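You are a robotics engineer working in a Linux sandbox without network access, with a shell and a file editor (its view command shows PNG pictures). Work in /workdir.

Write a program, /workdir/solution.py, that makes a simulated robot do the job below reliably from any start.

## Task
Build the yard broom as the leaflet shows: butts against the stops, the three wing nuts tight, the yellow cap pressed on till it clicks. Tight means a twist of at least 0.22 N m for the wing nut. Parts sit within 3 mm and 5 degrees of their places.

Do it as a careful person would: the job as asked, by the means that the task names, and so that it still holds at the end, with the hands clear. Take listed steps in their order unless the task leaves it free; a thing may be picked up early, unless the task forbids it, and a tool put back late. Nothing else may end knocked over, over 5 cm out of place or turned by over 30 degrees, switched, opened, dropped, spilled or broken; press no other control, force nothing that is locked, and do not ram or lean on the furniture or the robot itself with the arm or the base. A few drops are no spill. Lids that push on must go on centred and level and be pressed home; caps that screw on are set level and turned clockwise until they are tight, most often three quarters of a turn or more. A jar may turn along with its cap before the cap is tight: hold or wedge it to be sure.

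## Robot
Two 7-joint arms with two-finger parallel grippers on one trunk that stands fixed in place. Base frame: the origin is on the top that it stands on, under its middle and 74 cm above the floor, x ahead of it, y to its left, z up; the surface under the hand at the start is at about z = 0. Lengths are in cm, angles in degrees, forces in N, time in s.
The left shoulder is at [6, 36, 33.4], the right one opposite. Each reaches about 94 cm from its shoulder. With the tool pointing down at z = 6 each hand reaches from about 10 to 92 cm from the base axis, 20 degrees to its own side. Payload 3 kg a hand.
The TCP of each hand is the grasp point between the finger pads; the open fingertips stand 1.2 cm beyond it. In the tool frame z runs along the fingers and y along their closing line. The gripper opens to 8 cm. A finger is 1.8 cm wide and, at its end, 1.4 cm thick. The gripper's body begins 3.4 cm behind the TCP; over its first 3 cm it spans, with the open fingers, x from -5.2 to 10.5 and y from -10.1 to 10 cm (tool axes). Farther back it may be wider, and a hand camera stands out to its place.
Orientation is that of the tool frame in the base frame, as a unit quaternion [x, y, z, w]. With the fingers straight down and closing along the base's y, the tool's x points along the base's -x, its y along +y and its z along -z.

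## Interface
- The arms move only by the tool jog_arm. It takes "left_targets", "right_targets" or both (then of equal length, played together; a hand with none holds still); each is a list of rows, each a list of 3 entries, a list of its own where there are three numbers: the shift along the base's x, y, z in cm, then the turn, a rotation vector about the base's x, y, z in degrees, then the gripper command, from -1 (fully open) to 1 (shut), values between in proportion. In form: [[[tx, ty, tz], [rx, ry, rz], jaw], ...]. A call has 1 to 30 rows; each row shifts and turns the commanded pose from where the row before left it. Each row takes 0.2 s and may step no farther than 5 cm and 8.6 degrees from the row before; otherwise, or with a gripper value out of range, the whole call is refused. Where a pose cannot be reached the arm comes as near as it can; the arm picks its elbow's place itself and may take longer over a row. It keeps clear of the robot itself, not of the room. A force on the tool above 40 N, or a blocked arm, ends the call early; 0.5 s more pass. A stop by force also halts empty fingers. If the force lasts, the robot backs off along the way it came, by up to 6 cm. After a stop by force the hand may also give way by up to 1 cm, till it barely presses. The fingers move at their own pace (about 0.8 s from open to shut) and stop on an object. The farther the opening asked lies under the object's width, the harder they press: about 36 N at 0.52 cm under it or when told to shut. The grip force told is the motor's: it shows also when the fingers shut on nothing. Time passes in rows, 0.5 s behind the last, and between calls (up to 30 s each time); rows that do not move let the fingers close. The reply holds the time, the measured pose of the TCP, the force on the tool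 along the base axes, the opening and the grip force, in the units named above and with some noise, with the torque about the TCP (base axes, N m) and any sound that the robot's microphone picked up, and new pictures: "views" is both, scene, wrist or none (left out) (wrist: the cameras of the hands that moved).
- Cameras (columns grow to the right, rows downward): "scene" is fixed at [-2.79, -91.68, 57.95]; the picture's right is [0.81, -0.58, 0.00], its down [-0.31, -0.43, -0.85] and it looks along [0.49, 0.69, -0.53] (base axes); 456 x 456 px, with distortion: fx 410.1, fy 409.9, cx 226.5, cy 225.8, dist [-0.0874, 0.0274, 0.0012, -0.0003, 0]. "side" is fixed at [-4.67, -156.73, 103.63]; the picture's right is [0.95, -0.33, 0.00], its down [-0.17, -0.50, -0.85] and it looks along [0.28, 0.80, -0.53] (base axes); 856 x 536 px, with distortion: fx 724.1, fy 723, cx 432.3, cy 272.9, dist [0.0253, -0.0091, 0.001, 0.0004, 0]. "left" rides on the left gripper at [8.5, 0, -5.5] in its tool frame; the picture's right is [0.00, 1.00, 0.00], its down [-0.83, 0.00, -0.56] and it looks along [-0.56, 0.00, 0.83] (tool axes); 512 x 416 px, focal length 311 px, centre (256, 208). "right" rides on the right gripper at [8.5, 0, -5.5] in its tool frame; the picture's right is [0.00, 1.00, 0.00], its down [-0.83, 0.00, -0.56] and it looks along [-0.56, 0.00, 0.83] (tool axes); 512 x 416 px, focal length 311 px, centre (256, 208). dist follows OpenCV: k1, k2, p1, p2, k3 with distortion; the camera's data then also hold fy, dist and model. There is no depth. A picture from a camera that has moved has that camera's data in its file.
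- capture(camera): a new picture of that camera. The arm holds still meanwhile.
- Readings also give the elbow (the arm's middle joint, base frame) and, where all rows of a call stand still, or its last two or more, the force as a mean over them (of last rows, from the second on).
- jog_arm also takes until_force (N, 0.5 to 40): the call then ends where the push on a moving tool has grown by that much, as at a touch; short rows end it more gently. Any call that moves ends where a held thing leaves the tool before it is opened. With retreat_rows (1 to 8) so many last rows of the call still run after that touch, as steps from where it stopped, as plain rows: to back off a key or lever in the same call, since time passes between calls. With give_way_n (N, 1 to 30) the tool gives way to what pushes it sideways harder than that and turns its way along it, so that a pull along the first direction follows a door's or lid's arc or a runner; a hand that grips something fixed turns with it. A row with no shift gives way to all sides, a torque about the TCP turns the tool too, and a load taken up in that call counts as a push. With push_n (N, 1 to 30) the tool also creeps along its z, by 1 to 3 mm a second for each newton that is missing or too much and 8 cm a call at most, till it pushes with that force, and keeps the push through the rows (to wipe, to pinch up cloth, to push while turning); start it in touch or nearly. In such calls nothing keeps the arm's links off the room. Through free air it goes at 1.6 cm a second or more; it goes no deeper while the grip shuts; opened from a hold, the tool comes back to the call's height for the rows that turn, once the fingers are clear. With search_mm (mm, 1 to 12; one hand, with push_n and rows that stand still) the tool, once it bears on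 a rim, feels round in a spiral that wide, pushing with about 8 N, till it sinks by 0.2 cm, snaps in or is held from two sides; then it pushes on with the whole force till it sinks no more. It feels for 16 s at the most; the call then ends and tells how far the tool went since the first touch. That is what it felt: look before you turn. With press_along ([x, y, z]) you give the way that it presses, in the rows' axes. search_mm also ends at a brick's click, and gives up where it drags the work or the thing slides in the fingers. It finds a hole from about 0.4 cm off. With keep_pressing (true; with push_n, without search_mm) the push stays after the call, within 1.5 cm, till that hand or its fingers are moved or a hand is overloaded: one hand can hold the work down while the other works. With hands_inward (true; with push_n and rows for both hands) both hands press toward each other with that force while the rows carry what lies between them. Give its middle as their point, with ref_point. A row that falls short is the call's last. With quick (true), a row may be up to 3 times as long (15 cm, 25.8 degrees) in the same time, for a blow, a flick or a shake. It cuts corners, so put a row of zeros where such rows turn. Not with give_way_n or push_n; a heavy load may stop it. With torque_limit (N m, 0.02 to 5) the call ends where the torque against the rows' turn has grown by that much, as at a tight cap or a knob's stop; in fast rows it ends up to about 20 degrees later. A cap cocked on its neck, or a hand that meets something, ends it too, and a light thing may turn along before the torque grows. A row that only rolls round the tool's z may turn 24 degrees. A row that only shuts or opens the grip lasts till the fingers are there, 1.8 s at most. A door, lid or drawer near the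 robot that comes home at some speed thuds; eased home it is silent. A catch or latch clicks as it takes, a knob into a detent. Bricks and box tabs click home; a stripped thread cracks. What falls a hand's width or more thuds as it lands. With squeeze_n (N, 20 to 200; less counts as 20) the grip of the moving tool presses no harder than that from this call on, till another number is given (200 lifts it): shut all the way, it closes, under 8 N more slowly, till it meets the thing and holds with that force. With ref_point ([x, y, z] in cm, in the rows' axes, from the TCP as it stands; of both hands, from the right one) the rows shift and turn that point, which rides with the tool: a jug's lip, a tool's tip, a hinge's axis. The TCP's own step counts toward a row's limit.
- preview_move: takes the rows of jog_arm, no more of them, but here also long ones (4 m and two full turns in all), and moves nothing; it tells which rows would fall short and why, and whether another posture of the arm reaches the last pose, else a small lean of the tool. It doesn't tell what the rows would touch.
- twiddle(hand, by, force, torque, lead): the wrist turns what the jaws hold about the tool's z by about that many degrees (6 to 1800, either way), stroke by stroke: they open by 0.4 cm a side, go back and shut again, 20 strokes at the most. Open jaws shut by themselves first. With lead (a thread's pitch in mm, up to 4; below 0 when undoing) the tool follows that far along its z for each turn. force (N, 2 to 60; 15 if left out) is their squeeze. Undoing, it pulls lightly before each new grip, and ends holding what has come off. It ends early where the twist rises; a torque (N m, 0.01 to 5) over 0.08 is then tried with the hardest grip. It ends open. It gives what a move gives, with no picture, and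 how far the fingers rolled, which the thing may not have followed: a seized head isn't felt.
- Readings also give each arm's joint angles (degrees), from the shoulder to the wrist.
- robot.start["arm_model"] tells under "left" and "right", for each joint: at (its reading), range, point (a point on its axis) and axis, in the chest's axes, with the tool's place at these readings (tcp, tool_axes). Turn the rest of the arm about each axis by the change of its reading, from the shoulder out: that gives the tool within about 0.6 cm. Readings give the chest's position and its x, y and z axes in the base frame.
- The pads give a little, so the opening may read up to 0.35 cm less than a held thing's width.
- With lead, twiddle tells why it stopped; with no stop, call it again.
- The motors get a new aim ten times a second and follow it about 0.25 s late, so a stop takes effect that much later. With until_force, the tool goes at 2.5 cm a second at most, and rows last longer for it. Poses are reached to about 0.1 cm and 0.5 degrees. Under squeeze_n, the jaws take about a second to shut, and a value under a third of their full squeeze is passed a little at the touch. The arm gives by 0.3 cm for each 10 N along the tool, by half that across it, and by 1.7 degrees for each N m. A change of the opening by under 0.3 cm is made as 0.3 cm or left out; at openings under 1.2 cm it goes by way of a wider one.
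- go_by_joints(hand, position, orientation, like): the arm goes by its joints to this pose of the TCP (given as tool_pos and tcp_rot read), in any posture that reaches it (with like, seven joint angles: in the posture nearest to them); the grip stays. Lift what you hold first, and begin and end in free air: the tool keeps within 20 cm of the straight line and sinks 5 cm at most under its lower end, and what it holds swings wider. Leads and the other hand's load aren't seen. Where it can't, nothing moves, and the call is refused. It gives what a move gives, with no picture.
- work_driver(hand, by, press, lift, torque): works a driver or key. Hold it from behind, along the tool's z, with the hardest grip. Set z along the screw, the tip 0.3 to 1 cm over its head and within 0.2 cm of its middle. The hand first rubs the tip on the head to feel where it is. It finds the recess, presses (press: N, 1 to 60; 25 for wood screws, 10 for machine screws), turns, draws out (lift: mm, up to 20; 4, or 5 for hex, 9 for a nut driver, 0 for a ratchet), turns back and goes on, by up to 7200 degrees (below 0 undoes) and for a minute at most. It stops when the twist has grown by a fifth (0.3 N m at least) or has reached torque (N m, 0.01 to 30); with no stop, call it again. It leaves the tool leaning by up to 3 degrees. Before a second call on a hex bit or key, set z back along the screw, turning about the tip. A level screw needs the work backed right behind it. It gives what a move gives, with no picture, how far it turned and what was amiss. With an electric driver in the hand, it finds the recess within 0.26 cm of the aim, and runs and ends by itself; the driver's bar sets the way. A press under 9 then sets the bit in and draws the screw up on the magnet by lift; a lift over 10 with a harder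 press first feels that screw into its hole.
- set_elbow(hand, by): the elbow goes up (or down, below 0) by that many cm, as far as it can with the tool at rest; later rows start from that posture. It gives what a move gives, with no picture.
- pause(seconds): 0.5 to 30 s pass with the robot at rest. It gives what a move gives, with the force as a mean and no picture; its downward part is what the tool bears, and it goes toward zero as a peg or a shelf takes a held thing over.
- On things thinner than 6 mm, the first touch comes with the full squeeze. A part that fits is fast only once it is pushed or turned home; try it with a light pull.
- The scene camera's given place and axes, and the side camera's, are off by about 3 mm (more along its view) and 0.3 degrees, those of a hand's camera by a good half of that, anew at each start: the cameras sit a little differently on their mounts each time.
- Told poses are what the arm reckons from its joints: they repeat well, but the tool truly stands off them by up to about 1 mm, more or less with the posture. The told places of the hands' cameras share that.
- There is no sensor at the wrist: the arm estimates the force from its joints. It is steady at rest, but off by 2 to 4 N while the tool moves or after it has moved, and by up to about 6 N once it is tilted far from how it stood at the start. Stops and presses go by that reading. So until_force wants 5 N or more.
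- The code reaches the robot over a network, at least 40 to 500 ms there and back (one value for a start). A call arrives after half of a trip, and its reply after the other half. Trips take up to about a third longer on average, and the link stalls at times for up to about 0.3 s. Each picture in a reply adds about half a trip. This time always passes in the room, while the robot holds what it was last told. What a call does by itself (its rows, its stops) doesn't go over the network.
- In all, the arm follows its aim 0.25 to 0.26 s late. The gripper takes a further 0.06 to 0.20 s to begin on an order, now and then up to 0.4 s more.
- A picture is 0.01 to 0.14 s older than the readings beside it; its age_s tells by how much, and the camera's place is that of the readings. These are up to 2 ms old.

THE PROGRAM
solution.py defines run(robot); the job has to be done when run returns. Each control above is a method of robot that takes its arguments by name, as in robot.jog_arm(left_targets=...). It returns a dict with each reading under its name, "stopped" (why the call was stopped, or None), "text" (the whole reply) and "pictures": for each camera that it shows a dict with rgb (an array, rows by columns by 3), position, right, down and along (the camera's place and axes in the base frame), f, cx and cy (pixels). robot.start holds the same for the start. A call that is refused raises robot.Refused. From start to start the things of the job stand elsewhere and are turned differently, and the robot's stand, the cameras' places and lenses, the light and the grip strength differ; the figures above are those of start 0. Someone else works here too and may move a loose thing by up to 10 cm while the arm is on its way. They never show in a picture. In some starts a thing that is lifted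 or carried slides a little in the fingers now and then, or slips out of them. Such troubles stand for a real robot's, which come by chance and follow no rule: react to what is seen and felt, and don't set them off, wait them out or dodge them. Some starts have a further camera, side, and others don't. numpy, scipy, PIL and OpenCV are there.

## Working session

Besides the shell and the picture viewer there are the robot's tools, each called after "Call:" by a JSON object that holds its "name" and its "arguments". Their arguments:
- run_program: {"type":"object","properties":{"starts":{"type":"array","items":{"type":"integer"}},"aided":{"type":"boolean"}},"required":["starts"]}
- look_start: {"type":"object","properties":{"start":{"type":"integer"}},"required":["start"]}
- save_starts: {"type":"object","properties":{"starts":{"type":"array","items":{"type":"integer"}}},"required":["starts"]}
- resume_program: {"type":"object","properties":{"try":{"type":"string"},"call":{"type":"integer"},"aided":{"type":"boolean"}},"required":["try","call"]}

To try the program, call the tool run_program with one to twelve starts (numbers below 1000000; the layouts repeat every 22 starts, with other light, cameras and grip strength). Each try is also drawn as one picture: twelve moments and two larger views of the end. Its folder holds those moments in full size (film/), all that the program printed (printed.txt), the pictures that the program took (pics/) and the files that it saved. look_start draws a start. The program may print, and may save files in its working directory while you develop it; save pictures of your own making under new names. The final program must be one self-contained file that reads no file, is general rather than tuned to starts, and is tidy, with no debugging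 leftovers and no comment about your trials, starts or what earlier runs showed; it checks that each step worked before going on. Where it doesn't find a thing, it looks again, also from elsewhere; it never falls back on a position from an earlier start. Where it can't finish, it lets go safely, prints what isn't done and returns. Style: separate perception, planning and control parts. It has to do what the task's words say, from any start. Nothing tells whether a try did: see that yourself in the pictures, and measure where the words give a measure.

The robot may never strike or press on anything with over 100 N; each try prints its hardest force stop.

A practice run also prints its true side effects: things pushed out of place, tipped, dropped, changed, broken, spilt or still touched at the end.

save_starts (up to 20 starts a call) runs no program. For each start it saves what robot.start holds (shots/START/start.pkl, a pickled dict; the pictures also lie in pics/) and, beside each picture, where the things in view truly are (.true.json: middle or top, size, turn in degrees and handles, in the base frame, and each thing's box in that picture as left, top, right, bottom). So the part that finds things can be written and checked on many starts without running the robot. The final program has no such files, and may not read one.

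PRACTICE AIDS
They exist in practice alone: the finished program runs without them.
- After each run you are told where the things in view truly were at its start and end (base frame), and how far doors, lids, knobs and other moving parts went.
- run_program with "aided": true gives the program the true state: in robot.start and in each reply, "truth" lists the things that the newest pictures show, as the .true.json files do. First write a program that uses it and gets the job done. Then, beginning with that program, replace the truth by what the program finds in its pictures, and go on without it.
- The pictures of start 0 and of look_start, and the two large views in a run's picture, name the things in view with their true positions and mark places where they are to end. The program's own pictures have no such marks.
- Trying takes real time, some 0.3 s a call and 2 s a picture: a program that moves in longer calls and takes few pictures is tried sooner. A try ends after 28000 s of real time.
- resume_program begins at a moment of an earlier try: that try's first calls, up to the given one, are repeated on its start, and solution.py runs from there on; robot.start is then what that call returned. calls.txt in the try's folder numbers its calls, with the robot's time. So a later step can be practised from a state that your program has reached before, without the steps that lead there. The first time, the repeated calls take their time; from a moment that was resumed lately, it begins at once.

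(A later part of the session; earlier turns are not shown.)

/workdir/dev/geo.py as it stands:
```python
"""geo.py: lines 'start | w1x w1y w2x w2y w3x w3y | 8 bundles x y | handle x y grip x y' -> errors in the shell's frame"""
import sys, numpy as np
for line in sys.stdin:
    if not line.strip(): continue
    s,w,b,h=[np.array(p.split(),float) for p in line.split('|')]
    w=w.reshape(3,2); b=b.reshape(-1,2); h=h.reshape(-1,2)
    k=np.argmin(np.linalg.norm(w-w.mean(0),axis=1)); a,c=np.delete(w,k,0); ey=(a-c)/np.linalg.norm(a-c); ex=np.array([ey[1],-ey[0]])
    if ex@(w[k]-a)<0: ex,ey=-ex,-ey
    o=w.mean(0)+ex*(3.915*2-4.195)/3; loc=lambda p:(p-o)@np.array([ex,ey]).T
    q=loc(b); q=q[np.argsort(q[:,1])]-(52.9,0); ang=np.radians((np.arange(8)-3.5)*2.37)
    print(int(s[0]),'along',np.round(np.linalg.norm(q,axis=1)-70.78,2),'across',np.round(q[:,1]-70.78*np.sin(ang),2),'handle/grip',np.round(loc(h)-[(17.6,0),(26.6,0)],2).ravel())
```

Call:
{"name": "run_program", "arguments": {"starts": [133,134,135,158,137,139,144,145,128,130,162,143]}}

```text
start 133: the program ran to its end; ended at 2329 s after 1265 calls; force stops 0; side effects: none; picture: runs/052_start133/film.png
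truly, at the start (base frame, cm): grooved broom shell middle [31.4, 47.2, 2.4], turned 159.0 degrees; broom bundle middle [12.4, -1.6, 1.2], turned -107.0 degrees; broom bundle middle [24.5, -5.4, 1.2], turned -91.0 degrees; broom bundle middle [31.6, -1.0, 1.2], turned -90.0 degrees; broom bundle middle [36.4, -1.0, 1.2], turned -90.0 degrees; broom bundle middle [41.2, -1.0, 1.2], turned -90.0 degrees; broom bundle middle [46.0, -1.0, 1.2], turned -90.0 degrees; broom bundle middle [50.8, -1.0, 1.2], turned -90.0 degrees; broom bundle middle [60.0, -0.6, 1.2], turned -94.0 degrees; broom handle middle [37.0, 28.1, 1.2], turned 179.0 degrees; handle grip middle [16.5, 24.4, 5.5], turned -122.0 degrees; clamp bar middle [53.9, 45.4, 2.2], turned -1.0 degrees; broom head cover middle [55.0, 74.4, 1.1], turned -68.0 degrees; washer middle [48.6, 57.0, 1.8], turned 89.0 degrees; washer middle [48.5, 52.0, 1.8], turned 89.0 degrees; washer middle [48.4, 47.0, 1.8], turned 89.0 degrees
truly, at the end (base frame, cm): grooved broom shell middle [40.3, 25.2, 2.4], turned 94.0 degrees; broom bundle middle [51.6, 8.8, 1.5], turned 17.0 degrees; broom bundle middle [48.8, 8.2, 1.5], turned 6.0 degrees; broom bundle middle [31.3, 7.5, 1.5], turned -29.0 degrees; broom bundle middle [34.2, 7.3, 1.5], turned -30.0 degrees; broom bundle middle [45.9, 7.8, 1.5], turned -3.0 degrees; broom bundle middle [40.1, 7.3, 1.5], turned -23.0 degrees; broom bundle middle [37.1, 7.3, 1.5], turned -30.0 degrees; broom bundle middle [43.0, 7.5, 1.5], turned -12.0 degrees; broom handle middle [39.2, 42.9, 1.7], turned 19.0 degrees; handle grip middle [38.5, 51.9, 1.6], turned -176.0 degrees; clamp bar middle [40.6, 21.4, 2.5], turned -87.0 degrees; broom head cover middle [40.2, 25.1, 3.8],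 turned 94.0 degrees; washer middle [40.1, 29.3, 3.4], turned -29.0 degrees; washer middle [51.1, 22.0, 3.4], turned -26.0 degrees; washer middle [30.0, 20.6, 3.3], turned -26.0 degrees
Trouble: the fingers missed the wing nut.
The broom is built.

start 134: the program ran to its end; ended at 2364 s after 1602 calls; force stops 0; side effects: none; picture: runs/052_start134/film.png
truly, at the start (base frame, cm): grooved broom shell middle [31.6, 27.9, 2.4], turned -100.0 degrees; broom bundle middle [15.1, -12.5, 1.2], turned -68.0 degrees; broom bundle middle [26.8, -21.0, 1.2], turned -90.0 degrees; broom bundle middle [31.6, -21.0, 1.2], turned -90.0 degrees; broom bundle middle [36.4, -21.0, 1.2], turned -90.0 degrees; broom bundle middle [41.2, -21.0, 1.2], turned -90.0 degrees; broom bundle middle [46.0, -21.0, 1.2], turned -90.0 degrees; broom bundle middle [50.7, -21.6, 1.2], turned -91.0 degrees; broom bundle middle [60.5, -16.3, 1.2], turned -85.0 degrees; broom handle middle [28.5, 13.3, 1.2], turned 179.0 degrees; handle grip middle [69.3, -12.2, 5.5], turned 17.0 degrees; clamp bar middle [55.8, 28.2, 2.2], turned 2.0 degrees; broom head cover middle [62.8, 56.3, 1.1], turned 98.0 degrees; washer middle [49.8, 39.6, 1.8], turned 92.0 degrees; washer middle [50.0, 34.6, 1.8], turned 92.0 degrees; washer middle [50.1, 29.6, 1.8], turned 92.0 degrees
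truly, at the end (base frame, cm): grooved broom shell middle [30.7, 7.3, 2.4], turned 74.0 degrees; broom bundle middle [35.8, -12.0, 1.5], turned -5.0 degrees; broom bundle middle [16.3, -6.4, 1.5], turned -49.0 degrees; broom bundle middle [19.0, -7.5, 1.5], turned -49.0 degrees; broom bundle middle [21.7, -8.7, 1.5], turned -49.0 degrees; broom bundle middle [33.0, -11.5, 1.5], turned -16.0 degrees; broom bundle middle [24.6, -9.5, 1.5], turned -48.0 degrees; broom bundle middle [27.3, -10.3, 1.5], turned -36.0 degrees; broom bundle middle [30.2, -11.0, 1.5], turned -26.0 degrees; broom handle middle [35.7, 24.3, 1.7], turned -10.0 degrees; handle grip middle [38.2, 32.9, 1.6], turned 164.0 degrees; clamp bar middle [29.7, 3.6, 2.5], turned 74.0 degrees; broom head cover middle [30.8, 7.2, 3.8], turned 74.0 degrees; washer middle [31.9, 11.3, 3.4], turned 47.0 degrees; washer middle [19.4, 6.4, 3.3], turned 163.0 degrees; washer middle [39.8, 0.5, 3.4], turned 162.0 degrees
The broom is built.

start 135: the program ran to its end; ended at 2126 s after 1259 calls; force stops 0; side effects: none; picture: runs/052_start135/film.png
truly, at the start (base frame, cm): grooved broom shell middle [26.3, 39.4, 2.4], turned -166.0 degrees; broom bundle middle [16.8, -5.7, 1.2], turned -91.0 degrees; broom bundle middle [25.8, -10.7, 1.2], turned -92.0 degrees; broom bundle middle [31.6, -11.0, 1.2], turned -90.0 degrees; broom bundle middle [36.4, -11.0, 1.2], turned -90.0 degrees; broom bundle middle [41.2, -11.0, 1.2], turned -90.0 degrees; broom bundle middle [46.0, -11.0, 1.2], turned -90.0 degrees; broom bundle middle [50.8, -11.0, 1.2], turned -90.0 degrees; broom bundle middle [56.6, -11.6, 1.2], turned -94.0 degrees; broom handle middle [27.1, 18.2, 1.2], turned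 180.0 degrees; handle grip middle [63.1, -1.9, 5.5], turned -137.0 degrees; clamp bar middle [52.8, 38.0, 2.2], turned 8.0 degrees; broom head cover middle [55.3, 66.3, 1.1], turned 121.0 degrees; washer middle [45.7, 48.6, 1.8], turned 98.0 degrees; washer middle [46.4, 43.7, 1.8], turned 98.0 degrees; washer middle [47.0, 38.7, 1.8], turned 98.0 degrees
truly, at the end (base frame, cm): grooved broom shell middle [37.3, 14.3, 2.4], turned 90.0 degrees; broom bundle middle [47.4, -2.9, 1.5], turned -102.0 degrees; broom bundle middle [44.6, -3.3, 1.5], turned -100.0 degrees; broom bundle middle [27.1, -2.8, 1.5], turned -92.0 degrees; broom bundle middle [30.0, -3.2, 1.5], turned -92.0 degrees; broom bundle middle [33.0, -3.4, 1.5], turned -93.0 degrees; broom bundle middle [35.9, -3.6, 1.5], turned -94.0 degrees; broom bundle middle [38.8, -3.6, 1.5], turned -95.0 degrees; broom bundle middle [41.7, -3.5, 1.5], turned -97.0 degrees; broom handle middle [37.5, 32.0, 1.7], turned 113.0 degrees; handle grip middle [37.6, 41.0, 1.6], turned -1.0 degrees; clamp bar middle [37.2, 10.5, 2.5], turned 89.0 degrees; broom head cover middle [37.3, 14.2, 3.8], turned 90.0 degrees; washer middle [37.4, 18.5, 3.4], turned -131.0 degrees; washer middle [47.9, 10.2, 3.4], turned -31.0 degrees; washer middle [26.7, 10.4, 3.4], turned 180.0 degrees
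Trouble: the fingers missed the wing nut.
The broom is built.

start 158: the program ran to its end; ended at 2740 s after 1309 calls; force stops 0; side effects: none; picture: runs/052_start158/film.png
truly, at the start (base frame, cm): grooved broom shell middle [33.0, 30.1, 2.4], turned -90.0 degrees; broom bundle middle [14.6, -1.4, 1.2], turned -92.0 degrees; broom bundle middle [26.2, -12.0, 1.2], turned -88.0 degrees; broom bundle middle [31.6, -11.0, 1.2], turned -90.0 degrees; broom bundle middle [36.5, -13.2, 1.2], turned -90.0 degrees; broom bundle middle [41.2, -11.0, 1.2], turned -90.0 degrees; broom bundle middle [46.0, -11.0, 1.2], turned -90.0 degrees; broom bundle middle [50.8, -11.0, 1.2], turned -90.0 degrees; broom bundle middle [58.7, -5.0, 1.2], turned -91.0 degrees; broom handle middle [36.3, 17.9, 1.2], turned 177.0 degrees; handle grip middle [33.2, 46.7, 5.5], turned 71.0 degrees; clamp bar middle [54.7, 35.4, 2.2], turned -1.0 degrees; broom head cover middle [47.8, 63.7, 1.1], turned -82.0 degrees; washer middle [49.2, 47.0, 1.8], turned 89.0 degrees; washer middle [49.1, 42.0, 1.8], turned 89.0 degrees; washer middle [49.1, 37.0, 1.8], turned 89.0 degrees
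truly, at the end (base frame, cm): grooved broom shell middle [41.2, 15.3, 2.4], turned 93.0 degrees; broom bundle middle [52.5, -1.3, 1.5], turned 8.0 degrees; broom bundle middle [49.6, -1.8, 1.5], turned 0.0 degrees; broom bundle middle [32.2, -2.5, 1.5], turned -34.0 degrees; broom bundle middle [35.0, -2.6, 1.5], turned -34.0 degrees; broom bundle middle [37.9, -2.6, 1.5], turned -32.0 degrees; broom bundle middle [40.9, -2.6, 1.5], turned -25.0 degrees; broom bundle middle [43.8, -2.4, 1.5], turned -17.0 degrees; broom bundle middle [46.7, -2.2, 1.5], turned -8.0 degrees; broom handle middle [40.2, 32.9, 1.7], turned 5.0 degrees; handle grip middle [39.7, 41.9, 1.6], turned 3.0 degrees; clamp bar middle [41.4, 11.4, 2.5], turned -87.0 degrees; broom head cover middle [41.1, 15.2, 3.8], turned 93.0 degrees; washer middle [40.9, 19.4, 3.4], turned -25.0 degrees; washer middle [52.0, 12.0, 3.4], turned -26.0 degrees; washer middle [30.8, 10.7, 3.4], turned -26.0 degrees
Trouble: the fingers missed the wing nut.
Trouble: the fingers missed the wing nut.
Trouble: the fingers missed the wing nut.
Trouble: the fingers missed the wing nut.
Trouble: the fingers missed the wing nut.
The broom is built.

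start 137: the program ran to its end; ended at 2179 s after 1533 calls; force stops 0; side effects: none; picture: runs/052_start137/film.png
truly, at the start (base frame, cm): grooved broom shell middle [30.6, 25.3, 2.4], turned 1.0 degrees; broom bundle middle [14.4, -11.8, 1.2], turned -76.0 degrees; broom bundle middle [25.9, -21.0, 1.2], turned -88.0 degrees; broom bundle middle [31.6, -21.0, 1.2], turned -90.0 degrees; broom bundle middle [36.4, -21.0, 1.2], turned -90.0 degrees; broom bundle middle [41.2, -21.0, 1.2], turned -90.0 degrees; broom bundle middle [46.0, -21.0, 1.2], turned -90.0 degrees; broom bundle middle [50.8, -21.0, 1.2], turned -90.0 degrees; broom bundle middle [59.3, -21.8, 1.2], turned -96.0 degrees; broom handle middle [38.5, 6.5, 1.2], turned -180.0 degrees; handle grip middle [43.4, 24.6, 5.5], turned -104.0 degrees; clamp bar middle [57.2, 23.1, 2.2], turned 0.0 degrees; broom head cover middle [46.5, 49.2, 1.1], turned 105.0 degrees; washer middle [51.5, 34.5, 1.8], turned 90.0 degrees; washer middle [51.5, 29.5, 1.8], turned 90.0 degrees; washer middle [51.6, 24.5, 1.8], turned 90.0 degrees
truly, at the end (base frame, cm): grooved broom shell middle [32.9, 9.3, 2.4], turned 77.0 degrees; broom bundle middle [19.2, -5.2, 1.5], turned -46.0 degrees; broom bundle middle [39.2, -9.6, 1.5], turned -3.0 degrees; broom bundle middle [30.6, -8.4, 1.5], turned -28.0 degrees; broom bundle middle [33.4, -8.9, 1.5], turned -19.0 degrees; broom bundle middle [36.3, -9.3, 1.5], turned -11.0 degrees; broom bundle middle [27.7, -7.8, 1.5], turned -40.0 degrees; broom bundle middle [22.0, -6.1, 1.5], turned -46.0 degrees; broom bundle middle [24.7, -7.0, 1.5], turned -44.0 degrees; broom handle middle [36.9, 26.6, 1.7], turned -4.0 degrees; handle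 grip middle [38.9, 35.4, 1.6], turned 167.0 degrees; clamp bar middle [32.2, 5.6, 2.5], turned 77.0 degrees; broom head cover middle [33.0, 9.2, 3.8], turned 77.0 degrees; washer middle [33.9, 13.4, 3.4], turned 165.0 degrees; washer middle [42.4, 3.1, 3.4], turned 168.0 degrees; washer middle [21.7, 7.8, 3.3], turned 167.0 degrees
Trouble: the cap does not lie as it did.
The broom is built.

start 139: the program ran to its end; ended at 3003 s after 1757 calls; force stops 0; side effects: none; picture: runs/052_start139/film.png
truly, at the start (base frame, cm): grooved broom shell middle [35.0, 16.7, 2.4], turned -179.0 degrees; broom bundle middle [18.5, -27.1, 1.2], turned -92.0 degrees; broom bundle middle [24.3, -29.0, 1.2], turned -88.0 degrees; broom bundle middle [31.6, -31.0, 1.2], turned -90.0 degrees; broom bundle middle [36.4, -31.0, 1.2], turned -90.0 degrees; broom bundle middle [41.2, -31.0, 1.2], turned -90.0 degrees; broom bundle middle [46.0, -31.0, 1.2], turned -90.0 degrees; broom bundle middle [50.8, -31.0, 1.2], turned -90.0 degrees; broom bundle middle [60.1, -34.1, 1.2], turned -85.0 degrees; broom handle middle [38.5, -3.5, 1.2], turned -180.0 degrees; handle grip middle [10.5, -11.5, 5.5], turned -150.0 degrees; clamp bar middle [55.0, 13.4, 2.2], turned -3.0 degrees; broom head cover middle [51.2, 42.5, 1.1], turned -87.0 degrees; washer middle [49.9, 25.2, 1.8], turned 87.0 degrees; washer middle [49.7, 20.2, 1.8], turned 87.0 degrees; washer middle [49.5, 15.2, 1.8], turned 87.0 degrees
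truly, at the end (base frame, cm): grooved broom shell middle [31.7, -3.2, 2.4], turned -66.0 degrees; broom bundle middle [15.3, 8.3, 1.5], turned -147.0 degrees; broom bundle middle [25.7, 13.7, 1.5], turned 177.0 degrees; broom bundle middle [28.5, 14.8, 1.5], turned 172.0 degrees; broom bundle middle [17.8, 9.8, 1.5], turned -157.0 degrees; broom bundle middle [23.0, 12.5, 1.5], turned -175.0 degrees; broom bundle middle [20.4, 11.2, 1.5], turned -167.0 degrees; broom bundle middle [31.3, 15.8, 1.5], turned 170.0 degrees; broom bundle middle [34.1, 16.6, 1.5], turned 170.0 degrees; broom handle middle [39.0, -19.2, 1.7], turned -152.0 degrees; handle grip middle [42.8, -27.4, 1.6], turned -155.0 degrees; clamp bar middle [30.2, 0.4, 2.5], turned -66.0 degrees; broom head cover middle [31.7, -3.1, 3.8], turned -66.0 degrees; washer middle [33.4, -6.9, 3.4], turned -11.0 degrees; washer middle [20.4, -3.8, 3.4], turned 84.0 degrees; washer middle [39.8, 4.8, 3.3], turned 82.0 degrees
Trouble: the left hand has no clear way.
Trouble: the fingers missed the wing nut.
Trouble: the fingers missed the wing nut.
Trouble: the fingers missed the wing nut.
Trouble: the fingers missed the wing nut.
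The broom is built.

start 144: the program ran to its end; ended at 2687 s after 1590 calls; force stops 0; side effects: none; picture: runs/052_start144/film.png
truly, at the start (base frame, cm): grooved broom shell middle [31.5, 6.5, 2.4], turned -19.0 degrees; broom bundle middle [19.4, -45.0, 1.2], turned -96.0 degrees; broom bundle middle [26.4, -42.3, 1.2], turned -90.0 degrees; broom bundle middle [31.6, -41.0, 1.2], turned -90.0 degrees; broom bundle middle [36.4, -41.0, 1.2], turned -90.0 degrees; broom bundle middle [41.3, -38.0, 1.2], turned -90.0 degrees; broom bundle middle [46.0, -41.0, 1.2], turned -90.0 degrees; broom bundle middle [50.8, -41.0, 1.2], turned -90.0 degrees; broom bundle middle [59.6, -35.7, 1.2], turned -90.0 degrees; broom handle middle [28.0, -11.6, 1.2], turned -175.0 degrees; handle grip middle [6.0, -15.2, 5.5], turned 62.0 degrees; clamp bar middle [55.9, 4.5, 2.2], turned 0.0 degrees; broom head cover middle [33.8, 35.4, 1.1], turned 94.0 degrees; washer middle [50.3, 16.0, 1.8], turned 90.0 degrees; washer middle [50.3, 11.0, 1.8], turned 90.0 degrees; washer middle [50.3, 6.0, 1.8], turned 90.0 degrees
truly, at the end (base frame, cm): grooved broom shell middle [36.4, 9.4, 2.4], turned 50.0 degrees; broom bundle middle [33.1, -10.2, 1.5], turned -116.0 degrees; broom bundle middle [30.7, -8.6, 1.5], turned -116.0 degrees; broom bundle middle [23.8, -3.3, 1.5], turned -111.0 degrees; broom bundle middle [26.0, -5.1, 1.5], turned -112.0 degrees; broom bundle middle [28.3, -6.9, 1.5], turned -114.0 degrees; broom bundle middle [21.6, -1.3, 1.5], turned -110.0 degrees; broom bundle middle [19.6, 0.7, 1.5], turned -110.0 degrees; broom bundle middle [17.6, 2.8, 1.5], turned -109.0 degrees; broom handle middle [47.7, 23.0, 1.7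], turned -20.0 degrees; handle grip middle [53.5, 29.9, 1.6], turned -40.0 degrees; clamp bar middle [34.0, 6.4, 2.5], turned 50.0 degrees; broom head cover middle [36.4, 9.3, 3.8], turned 50.0 degrees; washer middle [39.2, 12.6, 3.4], turned 141.0 degrees; washer middle [42.0, -0.4, 3.4], turned 139.0 degrees; washer middle [25.8, 13.1, 3.4], turned 140.0 degrees
The broom is built.

start 145: the program ran to its end; ended at 2380 s after 1341 calls; force stops 1, the hardest at 40 N; side effects: none; picture: runs/052_start145/film.png
truly, at the start (base frame, cm): grooved broom shell middle [24.4, 34.8, 2.4], turned 174.0 degrees; broom bundle middle [16.8, -7.8, 1.2], turned -90.0 degrees; broom bundle middle [25.8, -5.1, 1.2], turned -91.0 degrees; broom bundle middle [31.2, -12.7, 1.2], turned -90.0 degrees; broom bundle middle [36.4, -11.0, 1.2], turned -90.0 degrees; broom bundle middle [41.2, -11.0, 1.2], turned -90.0 degrees; broom bundle middle [46.0, -11.0, 1.2], turned -90.0 degrees; broom bundle middle [50.8, -11.0, 1.2], turned -90.0 degrees; broom bundle middle [60.5, -7.3, 1.2], turned -90.0 degrees; broom handle middle [35.1, 16.6, 1.2], turned -177.0 degrees; handle grip middle [37.0, 36.1, 5.5], turned 148.0 degrees; clamp bar middle [57.7, 37.2, 2.2], turned 9.0 degrees; broom head cover middle [51.0, 64.7, 1.1], turned 68.0 degrees; washer middle [50.4, 47.7, 1.8], turned 99.0 degrees; washer middle [51.2, 42.8, 1.8], turned 99.0 degrees; washer middle [51.9, 37.9, 1.8], turned 99.0 degrees
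truly, at the end (base frame, cm): grooved broom shell middle [42.2, 14.3, 2.4], turned 90.0 degrees; broom bundle middle [40.9, -3.6, 1.5], turned -29.0 degrees; broom bundle middle [32.1, -2.9, 1.5], turned -35.0 degrees; broom bundle middle [34.9, -3.2, 1.5], turned -35.0 degrees; broom bundle middle [49.7, -3.2, 1.5], turned 0.0 degrees; broom bundle middle [37.8, -3.4, 1.5], turned -34.0 degrees; broom bundle middle [46.8, -3.4, 1.5], turned -8.0 degrees; broom bundle middle [52.4, -2.9, 1.5], turned 9.0 degrees; broom bundle middle [43.9, -3.5, 1.5], turned -18.0 degrees; broom handle middle [42.2, 32.0, 1.7], turned 6.0 degrees; handle grip middle [42.2, 41.0, 1.6], turned 1.0 degrees; clamp bar middle [42.2, 10.4, 2.5], turned 90.0 degrees; broom head cover middle [42.3, 14.2, 3.8], turned 90.0 degrees; washer middle [42.2, 18.4, 3.4], turned -136.0 degrees; washer middle [52.8, 10.4, 3.4], turned 179.0 degrees; washer middle [31.6, 10.3, 3.3], turned 180.0 degrees
Trouble: the fingers missed the wing nut.
Trouble: the fingers met something over the wing nut.
The broom is built.

start 128: the program ran to its end; ended at 3395 s after 2000 calls; force stops 1, the hardest at 40 N; side effects: none; picture: runs/052_start128/film.png
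truly, at the start (base frame, cm): grooved broom shell middle [27.5, 39.9, 2.4], turned -107.0 degrees; broom bundle middle [11.8, 7.4, 1.2], turned -75.0 degrees; broom bundle middle [21.8, -0.5, 1.2], turned -90.0 degrees; broom bundle middle [30.9, 0.4, 1.2], turned -93.0 degrees; broom bundle middle [36.5, 0.2, 1.2], turned -90.0 degrees; broom bundle middle [41.2, -1.0, 1.2], turned -90.0 degrees; broom bundle middle [46.0, -1.0, 1.2], turned -90.0 degrees; broom bundle middle [50.8, -1.0, 1.2], turned -90.0 degrees; broom bundle middle [60.4, 1.9, 1.2], turned -87.0 degrees; broom handle middle [38.5, 26.5, 1.2], turned -180.0 degrees; handle grip middle [24.0, 20.9, 5.5], turned 96.0 degrees; clamp bar middle [52.0, 45.8, 2.2], turned 1.0 degrees; broom head cover middle [54.7, 72.7, 1.1], turned -88.0 degrees; washer middle [46.2, 57.2, 1.8], turned 91.0 degrees; washer middle [46.3, 52.2, 1.8], turned 91.0 degrees; washer middle [46.4, 47.2, 1.8], turned 91.0 degrees
truly, at the end (base frame, cm): grooved broom shell middle [42.9, 19.0, 2.4], turned 95.0 degrees; broom bundle middle [46.1, 1.4, 1.5], turned 109.0 degrees; broom bundle middle [54.7, 2.9, 1.5], turned 119.0 degrees; broom bundle middle [34.4, 0.8, 1.5], turned -5.0 degrees; broom bundle middle [49.0, 1.8, 1.5], turned 112.0 degrees; broom bundle middle [40.3, 1.0, 1.5], turned 104.0 degrees; broom bundle middle [51.9, 2.3, 1.5], turned 115.0 degrees; broom bundle middle [37.4, 1.0, 1.5], turned 101.0 degrees; broom bundle middle [43.2, 1.1, 1.5], turned 106.0 degrees; broom handle middle [41.2, 36.6, 1.5], turned -70.0 degrees; handle grip middle [19.4, 72.9, 1.5], turned -60.0 degrees; clamp bar middle [43.3, 15.1, 2.8], turned -85.0 degrees; broom head cover middle [42.8, 19.0, 3.9], turned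 95.0 degrees; washer middle [53.8, 16.1, 3.9], turned 70.0 degrees; hanging cap middle [60.0, 26.2, 1.4], turned 46.0 degrees; wing nut middle [53.8, 16.1, 5.0], turned 24.0 degrees
Trouble: the clamp bar slipped out of the fingers.
Trouble: the cover slipped out of the fingers.
Trouble: the washer slipped out of the fingers.
Trouble: the wing nut slipped out of the fingers.
Trouble: the wing nut slipped out of the fingers.
Trouble: the wing nut has slid in the fingers.
Trouble: the wing nut has slid in the fingers.
Trouble: the fingers missed the wing nut on its stud.
Trouble: the fingers missed the wing nut on its stud.
Trouble: the fingers missed the wing nut on its stud.
Trouble: the fingers missed the wing nut on its stud.
Trouble: the fingers missed the wing nut on its stud.
Trouble: the fingers missed the wing nut on its stud.
Trouble: the fingers missed the wing nut on its stud.
Trouble: the fingers missed the wing nut on its stud.
Trouble: the fingers missed the wing nut on its stud.
Trouble: the fingers missed the wing nut on its stud.
Stopped: the fingers missed the wing nut on its stud.
Not done: 1 grip to fit, 1 cap to fit, a wing nut to bring home, wing nuts to tighten, handle to set straight.

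start 130: the program ran to its end; ended at 2124 s after 1258 calls; force stops 0; side effects: none; picture: runs/052_start130/film.png
truly, at the start (base frame, cm): grooved broom shell middle [33.2, 44.7, 2.4], turned -154.0 degrees; broom bundle middle [16.0, -0.2, 1.2], turned -84.0 degrees; broom bundle middle [24.5, -3.1, 1.2], turned -90.0 degrees; broom bundle middle [31.0, -1.9, 1.2], turned -87.0 degrees; broom bundle middle [36.4, -1.0, 1.2], turned -90.0 degrees; broom bundle middle [41.2, -1.0, 1.2], turned -90.0 degrees; broom bundle middle [46.0, -1.0, 1.2], turned -90.0 degrees; broom bundle middle [50.8, -1.0, 1.2], turned -90.0 degrees; broom bundle middle [58.1, 1.9, 1.2], turned -84.0 degrees; broom handle middle [37.6, 26.9, 1.2], turned -176.0 degrees; handle grip middle [58.5, 23.3, 5.5], turned -97.0 degrees; clamp bar middle [55.0, 46.1, 2.2], turned -2.0 degrees; broom head cover middle [46.8, 75.9, 1.1], turned 162.0 degrees; washer middle [49.8, 57.8, 1.8], turned 88.0 degrees; washer middle [49.6, 52.8, 1.8], turned 88.0 degrees; washer middle [49.5, 47.8, 1.8], turned 88.0 degrees
truly, at the end (base frame, cm): grooved broom shell middle [40.3, 25.6, 2.4], turned 93.0 degrees; broom bundle middle [51.4, 9.1, 1.5], turned -168.0 degrees; broom bundle middle [48.6, 8.6, 1.5], turned -1.0 degrees; broom bundle middle [31.3, 7.8, 1.5], turned -34.0 degrees; broom bundle middle [34.1, 7.6, 1.5], turned -34.0 degrees; broom bundle middle [36.9, 7.6, 1.5], turned -34.0 degrees; broom bundle middle [39.9, 7.7, 1.5], turned -29.0 degrees; broom bundle middle [42.8, 7.9, 1.5], turned -19.0 degrees; broom bundle middle [45.7, 8.1, 1.5], turned -10.0 degrees; broom handle middle [39.2, 43.2, 1.7], turned 6.0 degrees; handle grip middle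 [38.7, 52.2, 1.6], turned 3.0 degrees; clamp bar middle [40.5, 21.7, 2.5], turned -87.0 degrees; broom head cover middle [40.2, 25.5, 3.8], turned 93.0 degrees; washer middle [40.0, 29.7, 3.4], turned -127.0 degrees; washer middle [51.1, 22.3, 3.4], turned -26.0 degrees; washer middle [29.9, 21.0, 3.4], turned -27.0 degrees
Trouble: the bundle slipped out of the fingers.
Trouble: the clamp bar slipped out of the fingers.
Trouble: the wing nut does not lie as it did.
Trouble: the fingers missed the wing nut.
The broom is built.

start 162: the program ran to its end; ended at 2213 s after 1171 calls; force stops 0; side effects: none; picture: runs/052_start162/film.png
truly, at the start (base frame, cm): grooved broom shell middle [31.3, 48.6, 2.4], turned 153.0 degrees; broom bundle middle [12.0, -2.8, 1.2], turned -99.0 degrees; broom bundle middle [19.3, -8.9, 1.2], turned -90.0 degrees; broom bundle middle [27.4, -14.1, 1.2], turned -92.0 degrees; broom bundle middle [34.5, -14.8, 1.2], turned -92.0 degrees; broom bundle middle [39.7, -11.8, 1.2], turned -90.0 degrees; broom bundle middle [46.0, -11.0, 1.2], turned -90.0 degrees; broom bundle middle [50.8, -12.1, 1.2], turned -90.0 degrees; broom bundle middle [58.3, -12.9, 1.2], turned -99.0 degrees; broom handle middle [37.6, 16.3, 1.2], turned 178.0 degrees; handle grip middle [30.7, 29.9, 5.5], turned -8.0 degrees; clamp bar middle [57.2, 35.0, 2.2], turned 1.0 degrees; broom head cover middle [65.3, 62.6, 1.1], turned -67.0 degrees; washer middle [51.4, 46.5, 1.8], turned 91.0 degrees; washer middle [51.5, 41.5, 1.8], turned 91.0 degrees; washer middle [51.6, 36.5, 1.8], turned 91.0 degrees
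truly, at the end (base frame, cm): grooved broom shell middle [40.2, 17.3, 2.4], turned 86.0 degrees; broom bundle middle [49.1, -0.5, 1.5], turned -71.0 degrees; broom bundle middle [46.2, -0.7, 1.5], turned -73.0 degrees; broom bundle middle [28.8, 0.9, 1.5], turned -70.0 degrees; broom bundle middle [31.7, 0.3, 1.5], turned -71.0 degrees; broom bundle middle [34.5, -0.1, 1.5], turned -72.0 degrees; broom bundle middle [37.5, -0.4, 1.5], turned -73.0 degrees; broom bundle middle [40.4, -0.6, 1.5], turned -73.0 degrees; broom bundle middle [43.3, -0.7, 1.5], turned -73.0 degrees; broom handle middle [41.5, 34.9, 1.7], turned 22.0 degrees; handle grip middle [42.1, 43.9, 1.6], turned 176.0 degrees; clamp bar middle [40.0, 13.4, 2.5], turned 86.0 degrees; broom head cover middle [40.2, 17.2, 3.8], turned 86.0 degrees; washer middle [40.6, 21.4, 3.4], turned -38.0 degrees; washer middle [50.5, 12.6, 3.4], turned -34.0 degrees; washer middle [29.4, 14.1, 3.4], turned 173.0 degrees
The broom is built.

start 143: the program ran to its end; ended at 2559 s after 1628 calls; force stops 0; side effects: none; picture: runs/052_start143/film.png
truly, at the start (base frame, cm): grooved broom shell middle [31.4, 9.6, 2.4], turned -10.0 degrees; broom bundle middle [18.3, -32.7, 1.2], turned -83.0 degrees; broom bundle middle [25.4, -41.6, 1.2], turned -90.0 degrees; broom bundle middle [31.2, -40.9, 1.2], turned -92.0 degrees; broom bundle middle [36.4, -41.0, 1.2], turned -90.0 degrees; broom bundle middle [41.2, -41.0, 1.2], turned -90.0 degrees; broom bundle middle [46.0, -41.0, 1.2], turned -90.0 degrees; broom bundle middle [50.8, -41.0, 1.2], turned -90.0 degrees; broom bundle middle [58.1, -36.3, 1.2], turned -85.0 degrees; broom handle middle [40.7, -13.4, 1.2], turned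 176.0 degrees; handle grip middle [15.8, -10.4, 5.5], turned -12.0 degrees; clamp bar middle [51.5, 7.6, 2.2], turned 4.0 degrees; broom head cover middle [66.3, 37.5, 1.1], turned 172.0 degrees; washer middle [45.2, 18.7, 1.8], turned 94.0 degrees; washer middle [45.5, 13.7, 1.8], turned 94.0 degrees; washer middle [45.8, 8.8, 1.8], turned 94.0 degrees
truly, at the end (base frame, cm): grooved broom shell middle [30.6, -8.6, 2.4], turned -74.0 degrees; broom bundle middle [16.0, 5.1, 1.5], turned -28.0 degrees; broom bundle middle [18.7, 6.2, 1.5], turned -155.0 degrees; broom bundle middle [21.4, 7.2, 1.5], turned -165.0 degrees; broom bundle middle [35.7, 10.7, 1.5], turned 167.0 degrees; broom bundle middle [30.1, 9.6, 1.5], turned 170.0 degrees; broom bundle middle [24.2, 8.1, 1.5], turned -173.0 degrees; broom bundle middle [32.8, 10.2, 1.5], turned 167.0 degrees; broom bundle middle [27.0, 8.9, 1.5], turned 179.0 degrees; broom handle middle [35.4, -25.6, 1.7], turned -163.0 degrees; handle grip middle [37.9, -34.3, 1.6], turned 16.0 degrees; clamp bar middle [29.5, -4.9, 2.5], turned -74.0 degrees; broom head cover middle [30.6, -8.6, 3.8], turned -74.0 degrees; washer middle [31.7, -12.6, 3.4], turned -27.0 degrees; washer middle [19.3, -7.7, 3.4], turned 106.0 degrees; washer middle [39.7, -2.0, 3.3], turned 106.0 degrees
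The broom is built.
```

```bash
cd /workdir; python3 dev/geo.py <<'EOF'
133|40.1 29.3 51.1 22.0 30.0 20.6|51.6 8.8 48.8 8.2 31.3 7.5 34.2 7.3 45.9 7.8 40.1 7.3 37.1 7.3 43.0 7.5|39.2 42.9 38.5 51.9
134|31.9 11.3 19.4 6.4 39.8 0.5|35.8 -12.0 16.3 -6.4 19.0 -7.5 21.7 -8.7 33.0 -11.5 24.6 -9.5 27.3 -10.3 30.2 -11.0|35.7 24.3 38.2 32.9
135|37.4 18.5 47.9 10.2 26.7 10.4|47.4 -2.9 44.6 -3.3 27.1 -2.8 30.0 -3.2 33.0 -3.4 35.9 -3.6 38.8 -3.6 41.7 -3.5|37.5 32.0 37.6 41.0
158|40.9 19.4 52.0 12.0 30.8 10.7|52.5 -1.3 49.6 -1.8 32.2 -2.5 35.0 -2.6 37.9 -2.6 40.9 -2.6 43.8 -2.4 46.7 -2.2|40.2 32.9 39.7 41.9
137|33.9 13.4 42.4 3.1 21.7 7.8|19.2 -5.2 39.2 -9.6 30.6 -8.4 33.4 -8.9 36.3 -9.3 27.7 -7.8 22.0 -6.1 24.7 -7.0|36.9 26.6 38.9 35.4
139|33.4 -6.9 20.4 -3.8 39.8 4.8|15.3 8.3 25.7 13.7 28.5 14.8 17.8 9.8 23.0 12.5 20.4 11.2 31.3 15.8 34.1 16.6|39.0 -19.2 42.8 -27.4
144|39.2 12.6 42.0 -0.4 25.8 13.1|33.1 -10.2 30.7 -8.6 23.8 -3.3 26.0 -5.1 28.3 -6.9 21.6 -1.3 19.6 0.7 17.6 2.8|47.7 23.0 53.5 29.9
145|42.2 18.4 52.8 10.4 31.6 10.3|40.9 -3.6 32.1 -2.9 34.9 -3.2 49.7 -3.2 37.8 -3.4 46.8 -3.4 52.4 -2.9 43.9 -3.5|42.2 32.0 42.2 41.0
130|40.0 29.7 51.1 22.3 29.9 21.0|51.4 9.1 48.6 8.6 31.3 7.8 34.1 7.6 36.9 7.6 39.9 7.7 42.8 7.9 45.7 8.1|39.2 43.2 38.7 52.2
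162|40.6 21.4 50.5 12.6 29.4 14.1|49.1 -0.5 46.2 -0.7 28.8 0.9 31.7 0.3 34.5 -0.1 37.5 -0.4 40.4 -0.6 43.3 -0.7|41.5 34.9 42.1 43.9
143|31.7 -12.6 19.3 -7.7 39.7 -2.0|16.0 5.1 18.7 6.2 21.4 7.2 35.7 10.7 30.1 9.6 24.2 8.1 32.8 10.2 27.0 8.9|35.4 -25.6 37.9 -34.3
EOF
cmp solution.py solution_052.py && echo "solution.py = batch B build"; ls runs/052_start128 | head; ls runs/052_start128/pics | wc -l; ls runs/052_start128/pics | tail -6; tail -5 runs/052_start128/calls.txt | cut -c1-250
```

```text
133 along [-0.06  0.   -0.03 -0.05 -0.04 -0.12 -0.07 -0.1 ] across [ 0.04 -0.03 -0.03 -0.04 -0.06  0.01 -0.02 -0.04] handle/grip [ 0.16 -0.06  0.19  0.05]
134 along [-0.08 -0.14 -0.08 -0.08 -0.1   0.05 -0.12 -0.07] across [-0.03 -0.1  -0.19 -0.14 -0.25 -0.17 -0.16 -0.16] handle/grip [ 0.19 -0.06  0.14 -0.07]
135 along [-0.09 -0.01 -0.03 -0.03 -0.01 -0.07 -0.   -0.02] across [-0.01 -0.11 -0.13 -0.16 -0.19 -0.21 -0.13 -0.13] handle/grip [ 0.16  0.01  0.16 -0.  ]
158 along [ 0.08  0.03  0.01 -0.09 -0.07 -0.14 -0.08 -0.  ] across [-0.1  -0.08 -0.07 -0.09 -0.11 -0.04 -0.07 -0.18] handle/grip [ 0.08 -0.12  0.1  -0.18]
137 along [-0.1  -0.12 -0.11 -0.1  -0.05 -0.04 -0.09  0.02] across [-0.08 -0.09 -0.09 -0.17 -0.14  0.04 -0.05 -0.02] handle/grip [ 0.17 -0.03  0.19 -0.03]
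139 along [-0.07 -0.08 -0.11 -0.1  -0.1  -0.11 -0.09 -0.13] across [-0.16 -0.18 -0.15 -0.17 -0.14 -0.06 -0.01 -0.04] handle/grip [0.1  0.15 0.14 0.3 ]
144 along [-0.01 -0.05 -0.05 -0.07 -0.04 -0.04 -0.05 -0.02] across [0.25 0.22 0.23 0.23 0.14 0.19 0.09 0.06] handle/grip [0.08 0.08 0.1  0.04]
145 along [ 0.04 -0.01 -0.07 -0.11 -0.03 -0.11 -0.08 -0.05] across [ 0.09 -0.12 -0.13 -0.16 -0.09  0.09  0.07 -0.04] handle/grip [ 0.15 -0.09  0.15 -0.13]
130 along [-0.06 -0.08 -0.   -0.1  -0.08 -0.04  0.02 -0.  ] across [ 0.1   0.02  0.03  0.01 -0.01  0.06 -0.06 -0.18] handle/grip [ 0.09 -0.02  0.1  -0.08]
162 along [-0.09 -0.04 -0.07 -0.08 -0.07 -0.03  0.01 -0.02] across [0.13 0.1  0.08 0.05 0.03 0.12 0.02 0.05] handle/grip [0.1  0.01 0.12 0.05]
143 along [-0.01 -0.04 -0.05 -0.07 -0.06 -0.09 -0.01  0.06] across [-0.12 -0.13 -0.18 -0.17 -0.18  0.07 -0.09 -0.07] handle/grip [0.08 0.09 0.13 0.15]
solution.py = batch B build
calls.txt
film
film.png
pics
printed.txt
solution.py
536
991_left.json
991_left.png
994_left.json
994_left.png
997_left.json
997_left.png
1995 3388.3 s jog_arm
1996 3389.3 s jog_arm
1997 3389.4 s preview_move
1998 3393.0 s jog_arm
1999 3395.2 s go_by_joints
```

View /workdir/runs/052_start128/film.png

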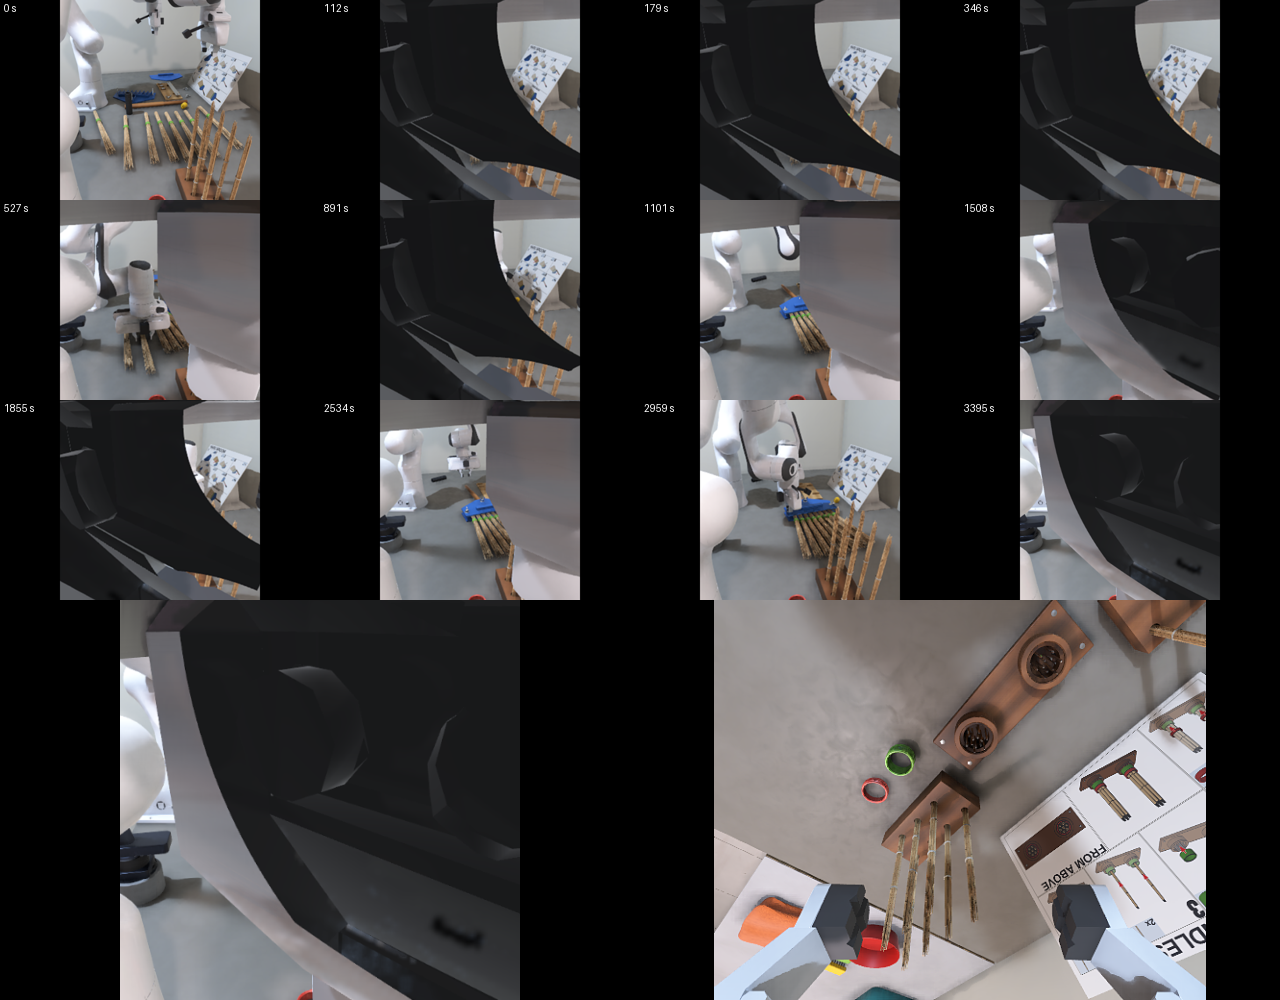

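```bash
cd /workdir && cmp solution.py solution_052.py && echo same && wc solution.py && ls runs/052_start128 && cat runs/052_start128/printed.txt && ls runs/052_start128/pics | tail -40
```

```text
same
  3254  21087 171402 solution.py
calls.txt
film
film.png
pics
printed.txt
solution.py
Trouble: the clamp bar slipped out of the fingers.
Trouble: the cover slipped out of the fingers.
Trouble: the washer slipped out of the fingers.
Trouble: the wing nut slipped out of the fingers.
Trouble: the wing nut slipped out of the fingers.
Trouble: the wing nut has slid in the fingers.
Trouble: the wing nut has slid in the fingers.
Trouble: the fingers missed the wing nut on its stud.
Trouble: the fingers missed the wing nut on its stud.
Trouble: the fingers missed the wing nut on its stud.
Trouble: the fingers missed the wing nut on its stud.
Trouble: the fingers missed the wing nut on its stud.
Trouble: the fingers missed the wing nut on its stud.
Trouble: the fingers missed the wing nut on its stud.
Trouble: the fingers missed the wing nut on its stud.
Trouble: the fingers missed the wing nut on its stud.
Trouble: the fingers missed the wing nut on its stud.
Stopped: the fingers missed the wing nut on its stud.
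Not done: 1 grip to fit, 1 cap to fit, a wing nut to bring home, wing nuts to tighten, handle to set straight.
937_left.json
937_left.png
940_left.json
940_left.png
943_left.json
943_left.png
946_left.json
946_left.png
949_left.json
949_left.png
953_left.json
953_left.png
956_left.json
956_left.png
959_left.json
959_left.png
963_left.json
963_left.png
966_left.json
966_left.png
969_left.json
969_left.png
972_left.json
972_left.png
975_left.json
975_left.png
978_left.json
978_left.png
982_left.json
982_left.png
985_left.json
985_left.png
988_left.json
988_left.png
991_left.json
991_left.png
994_left.json
994_left.png
997_left.json
997_left.png
```

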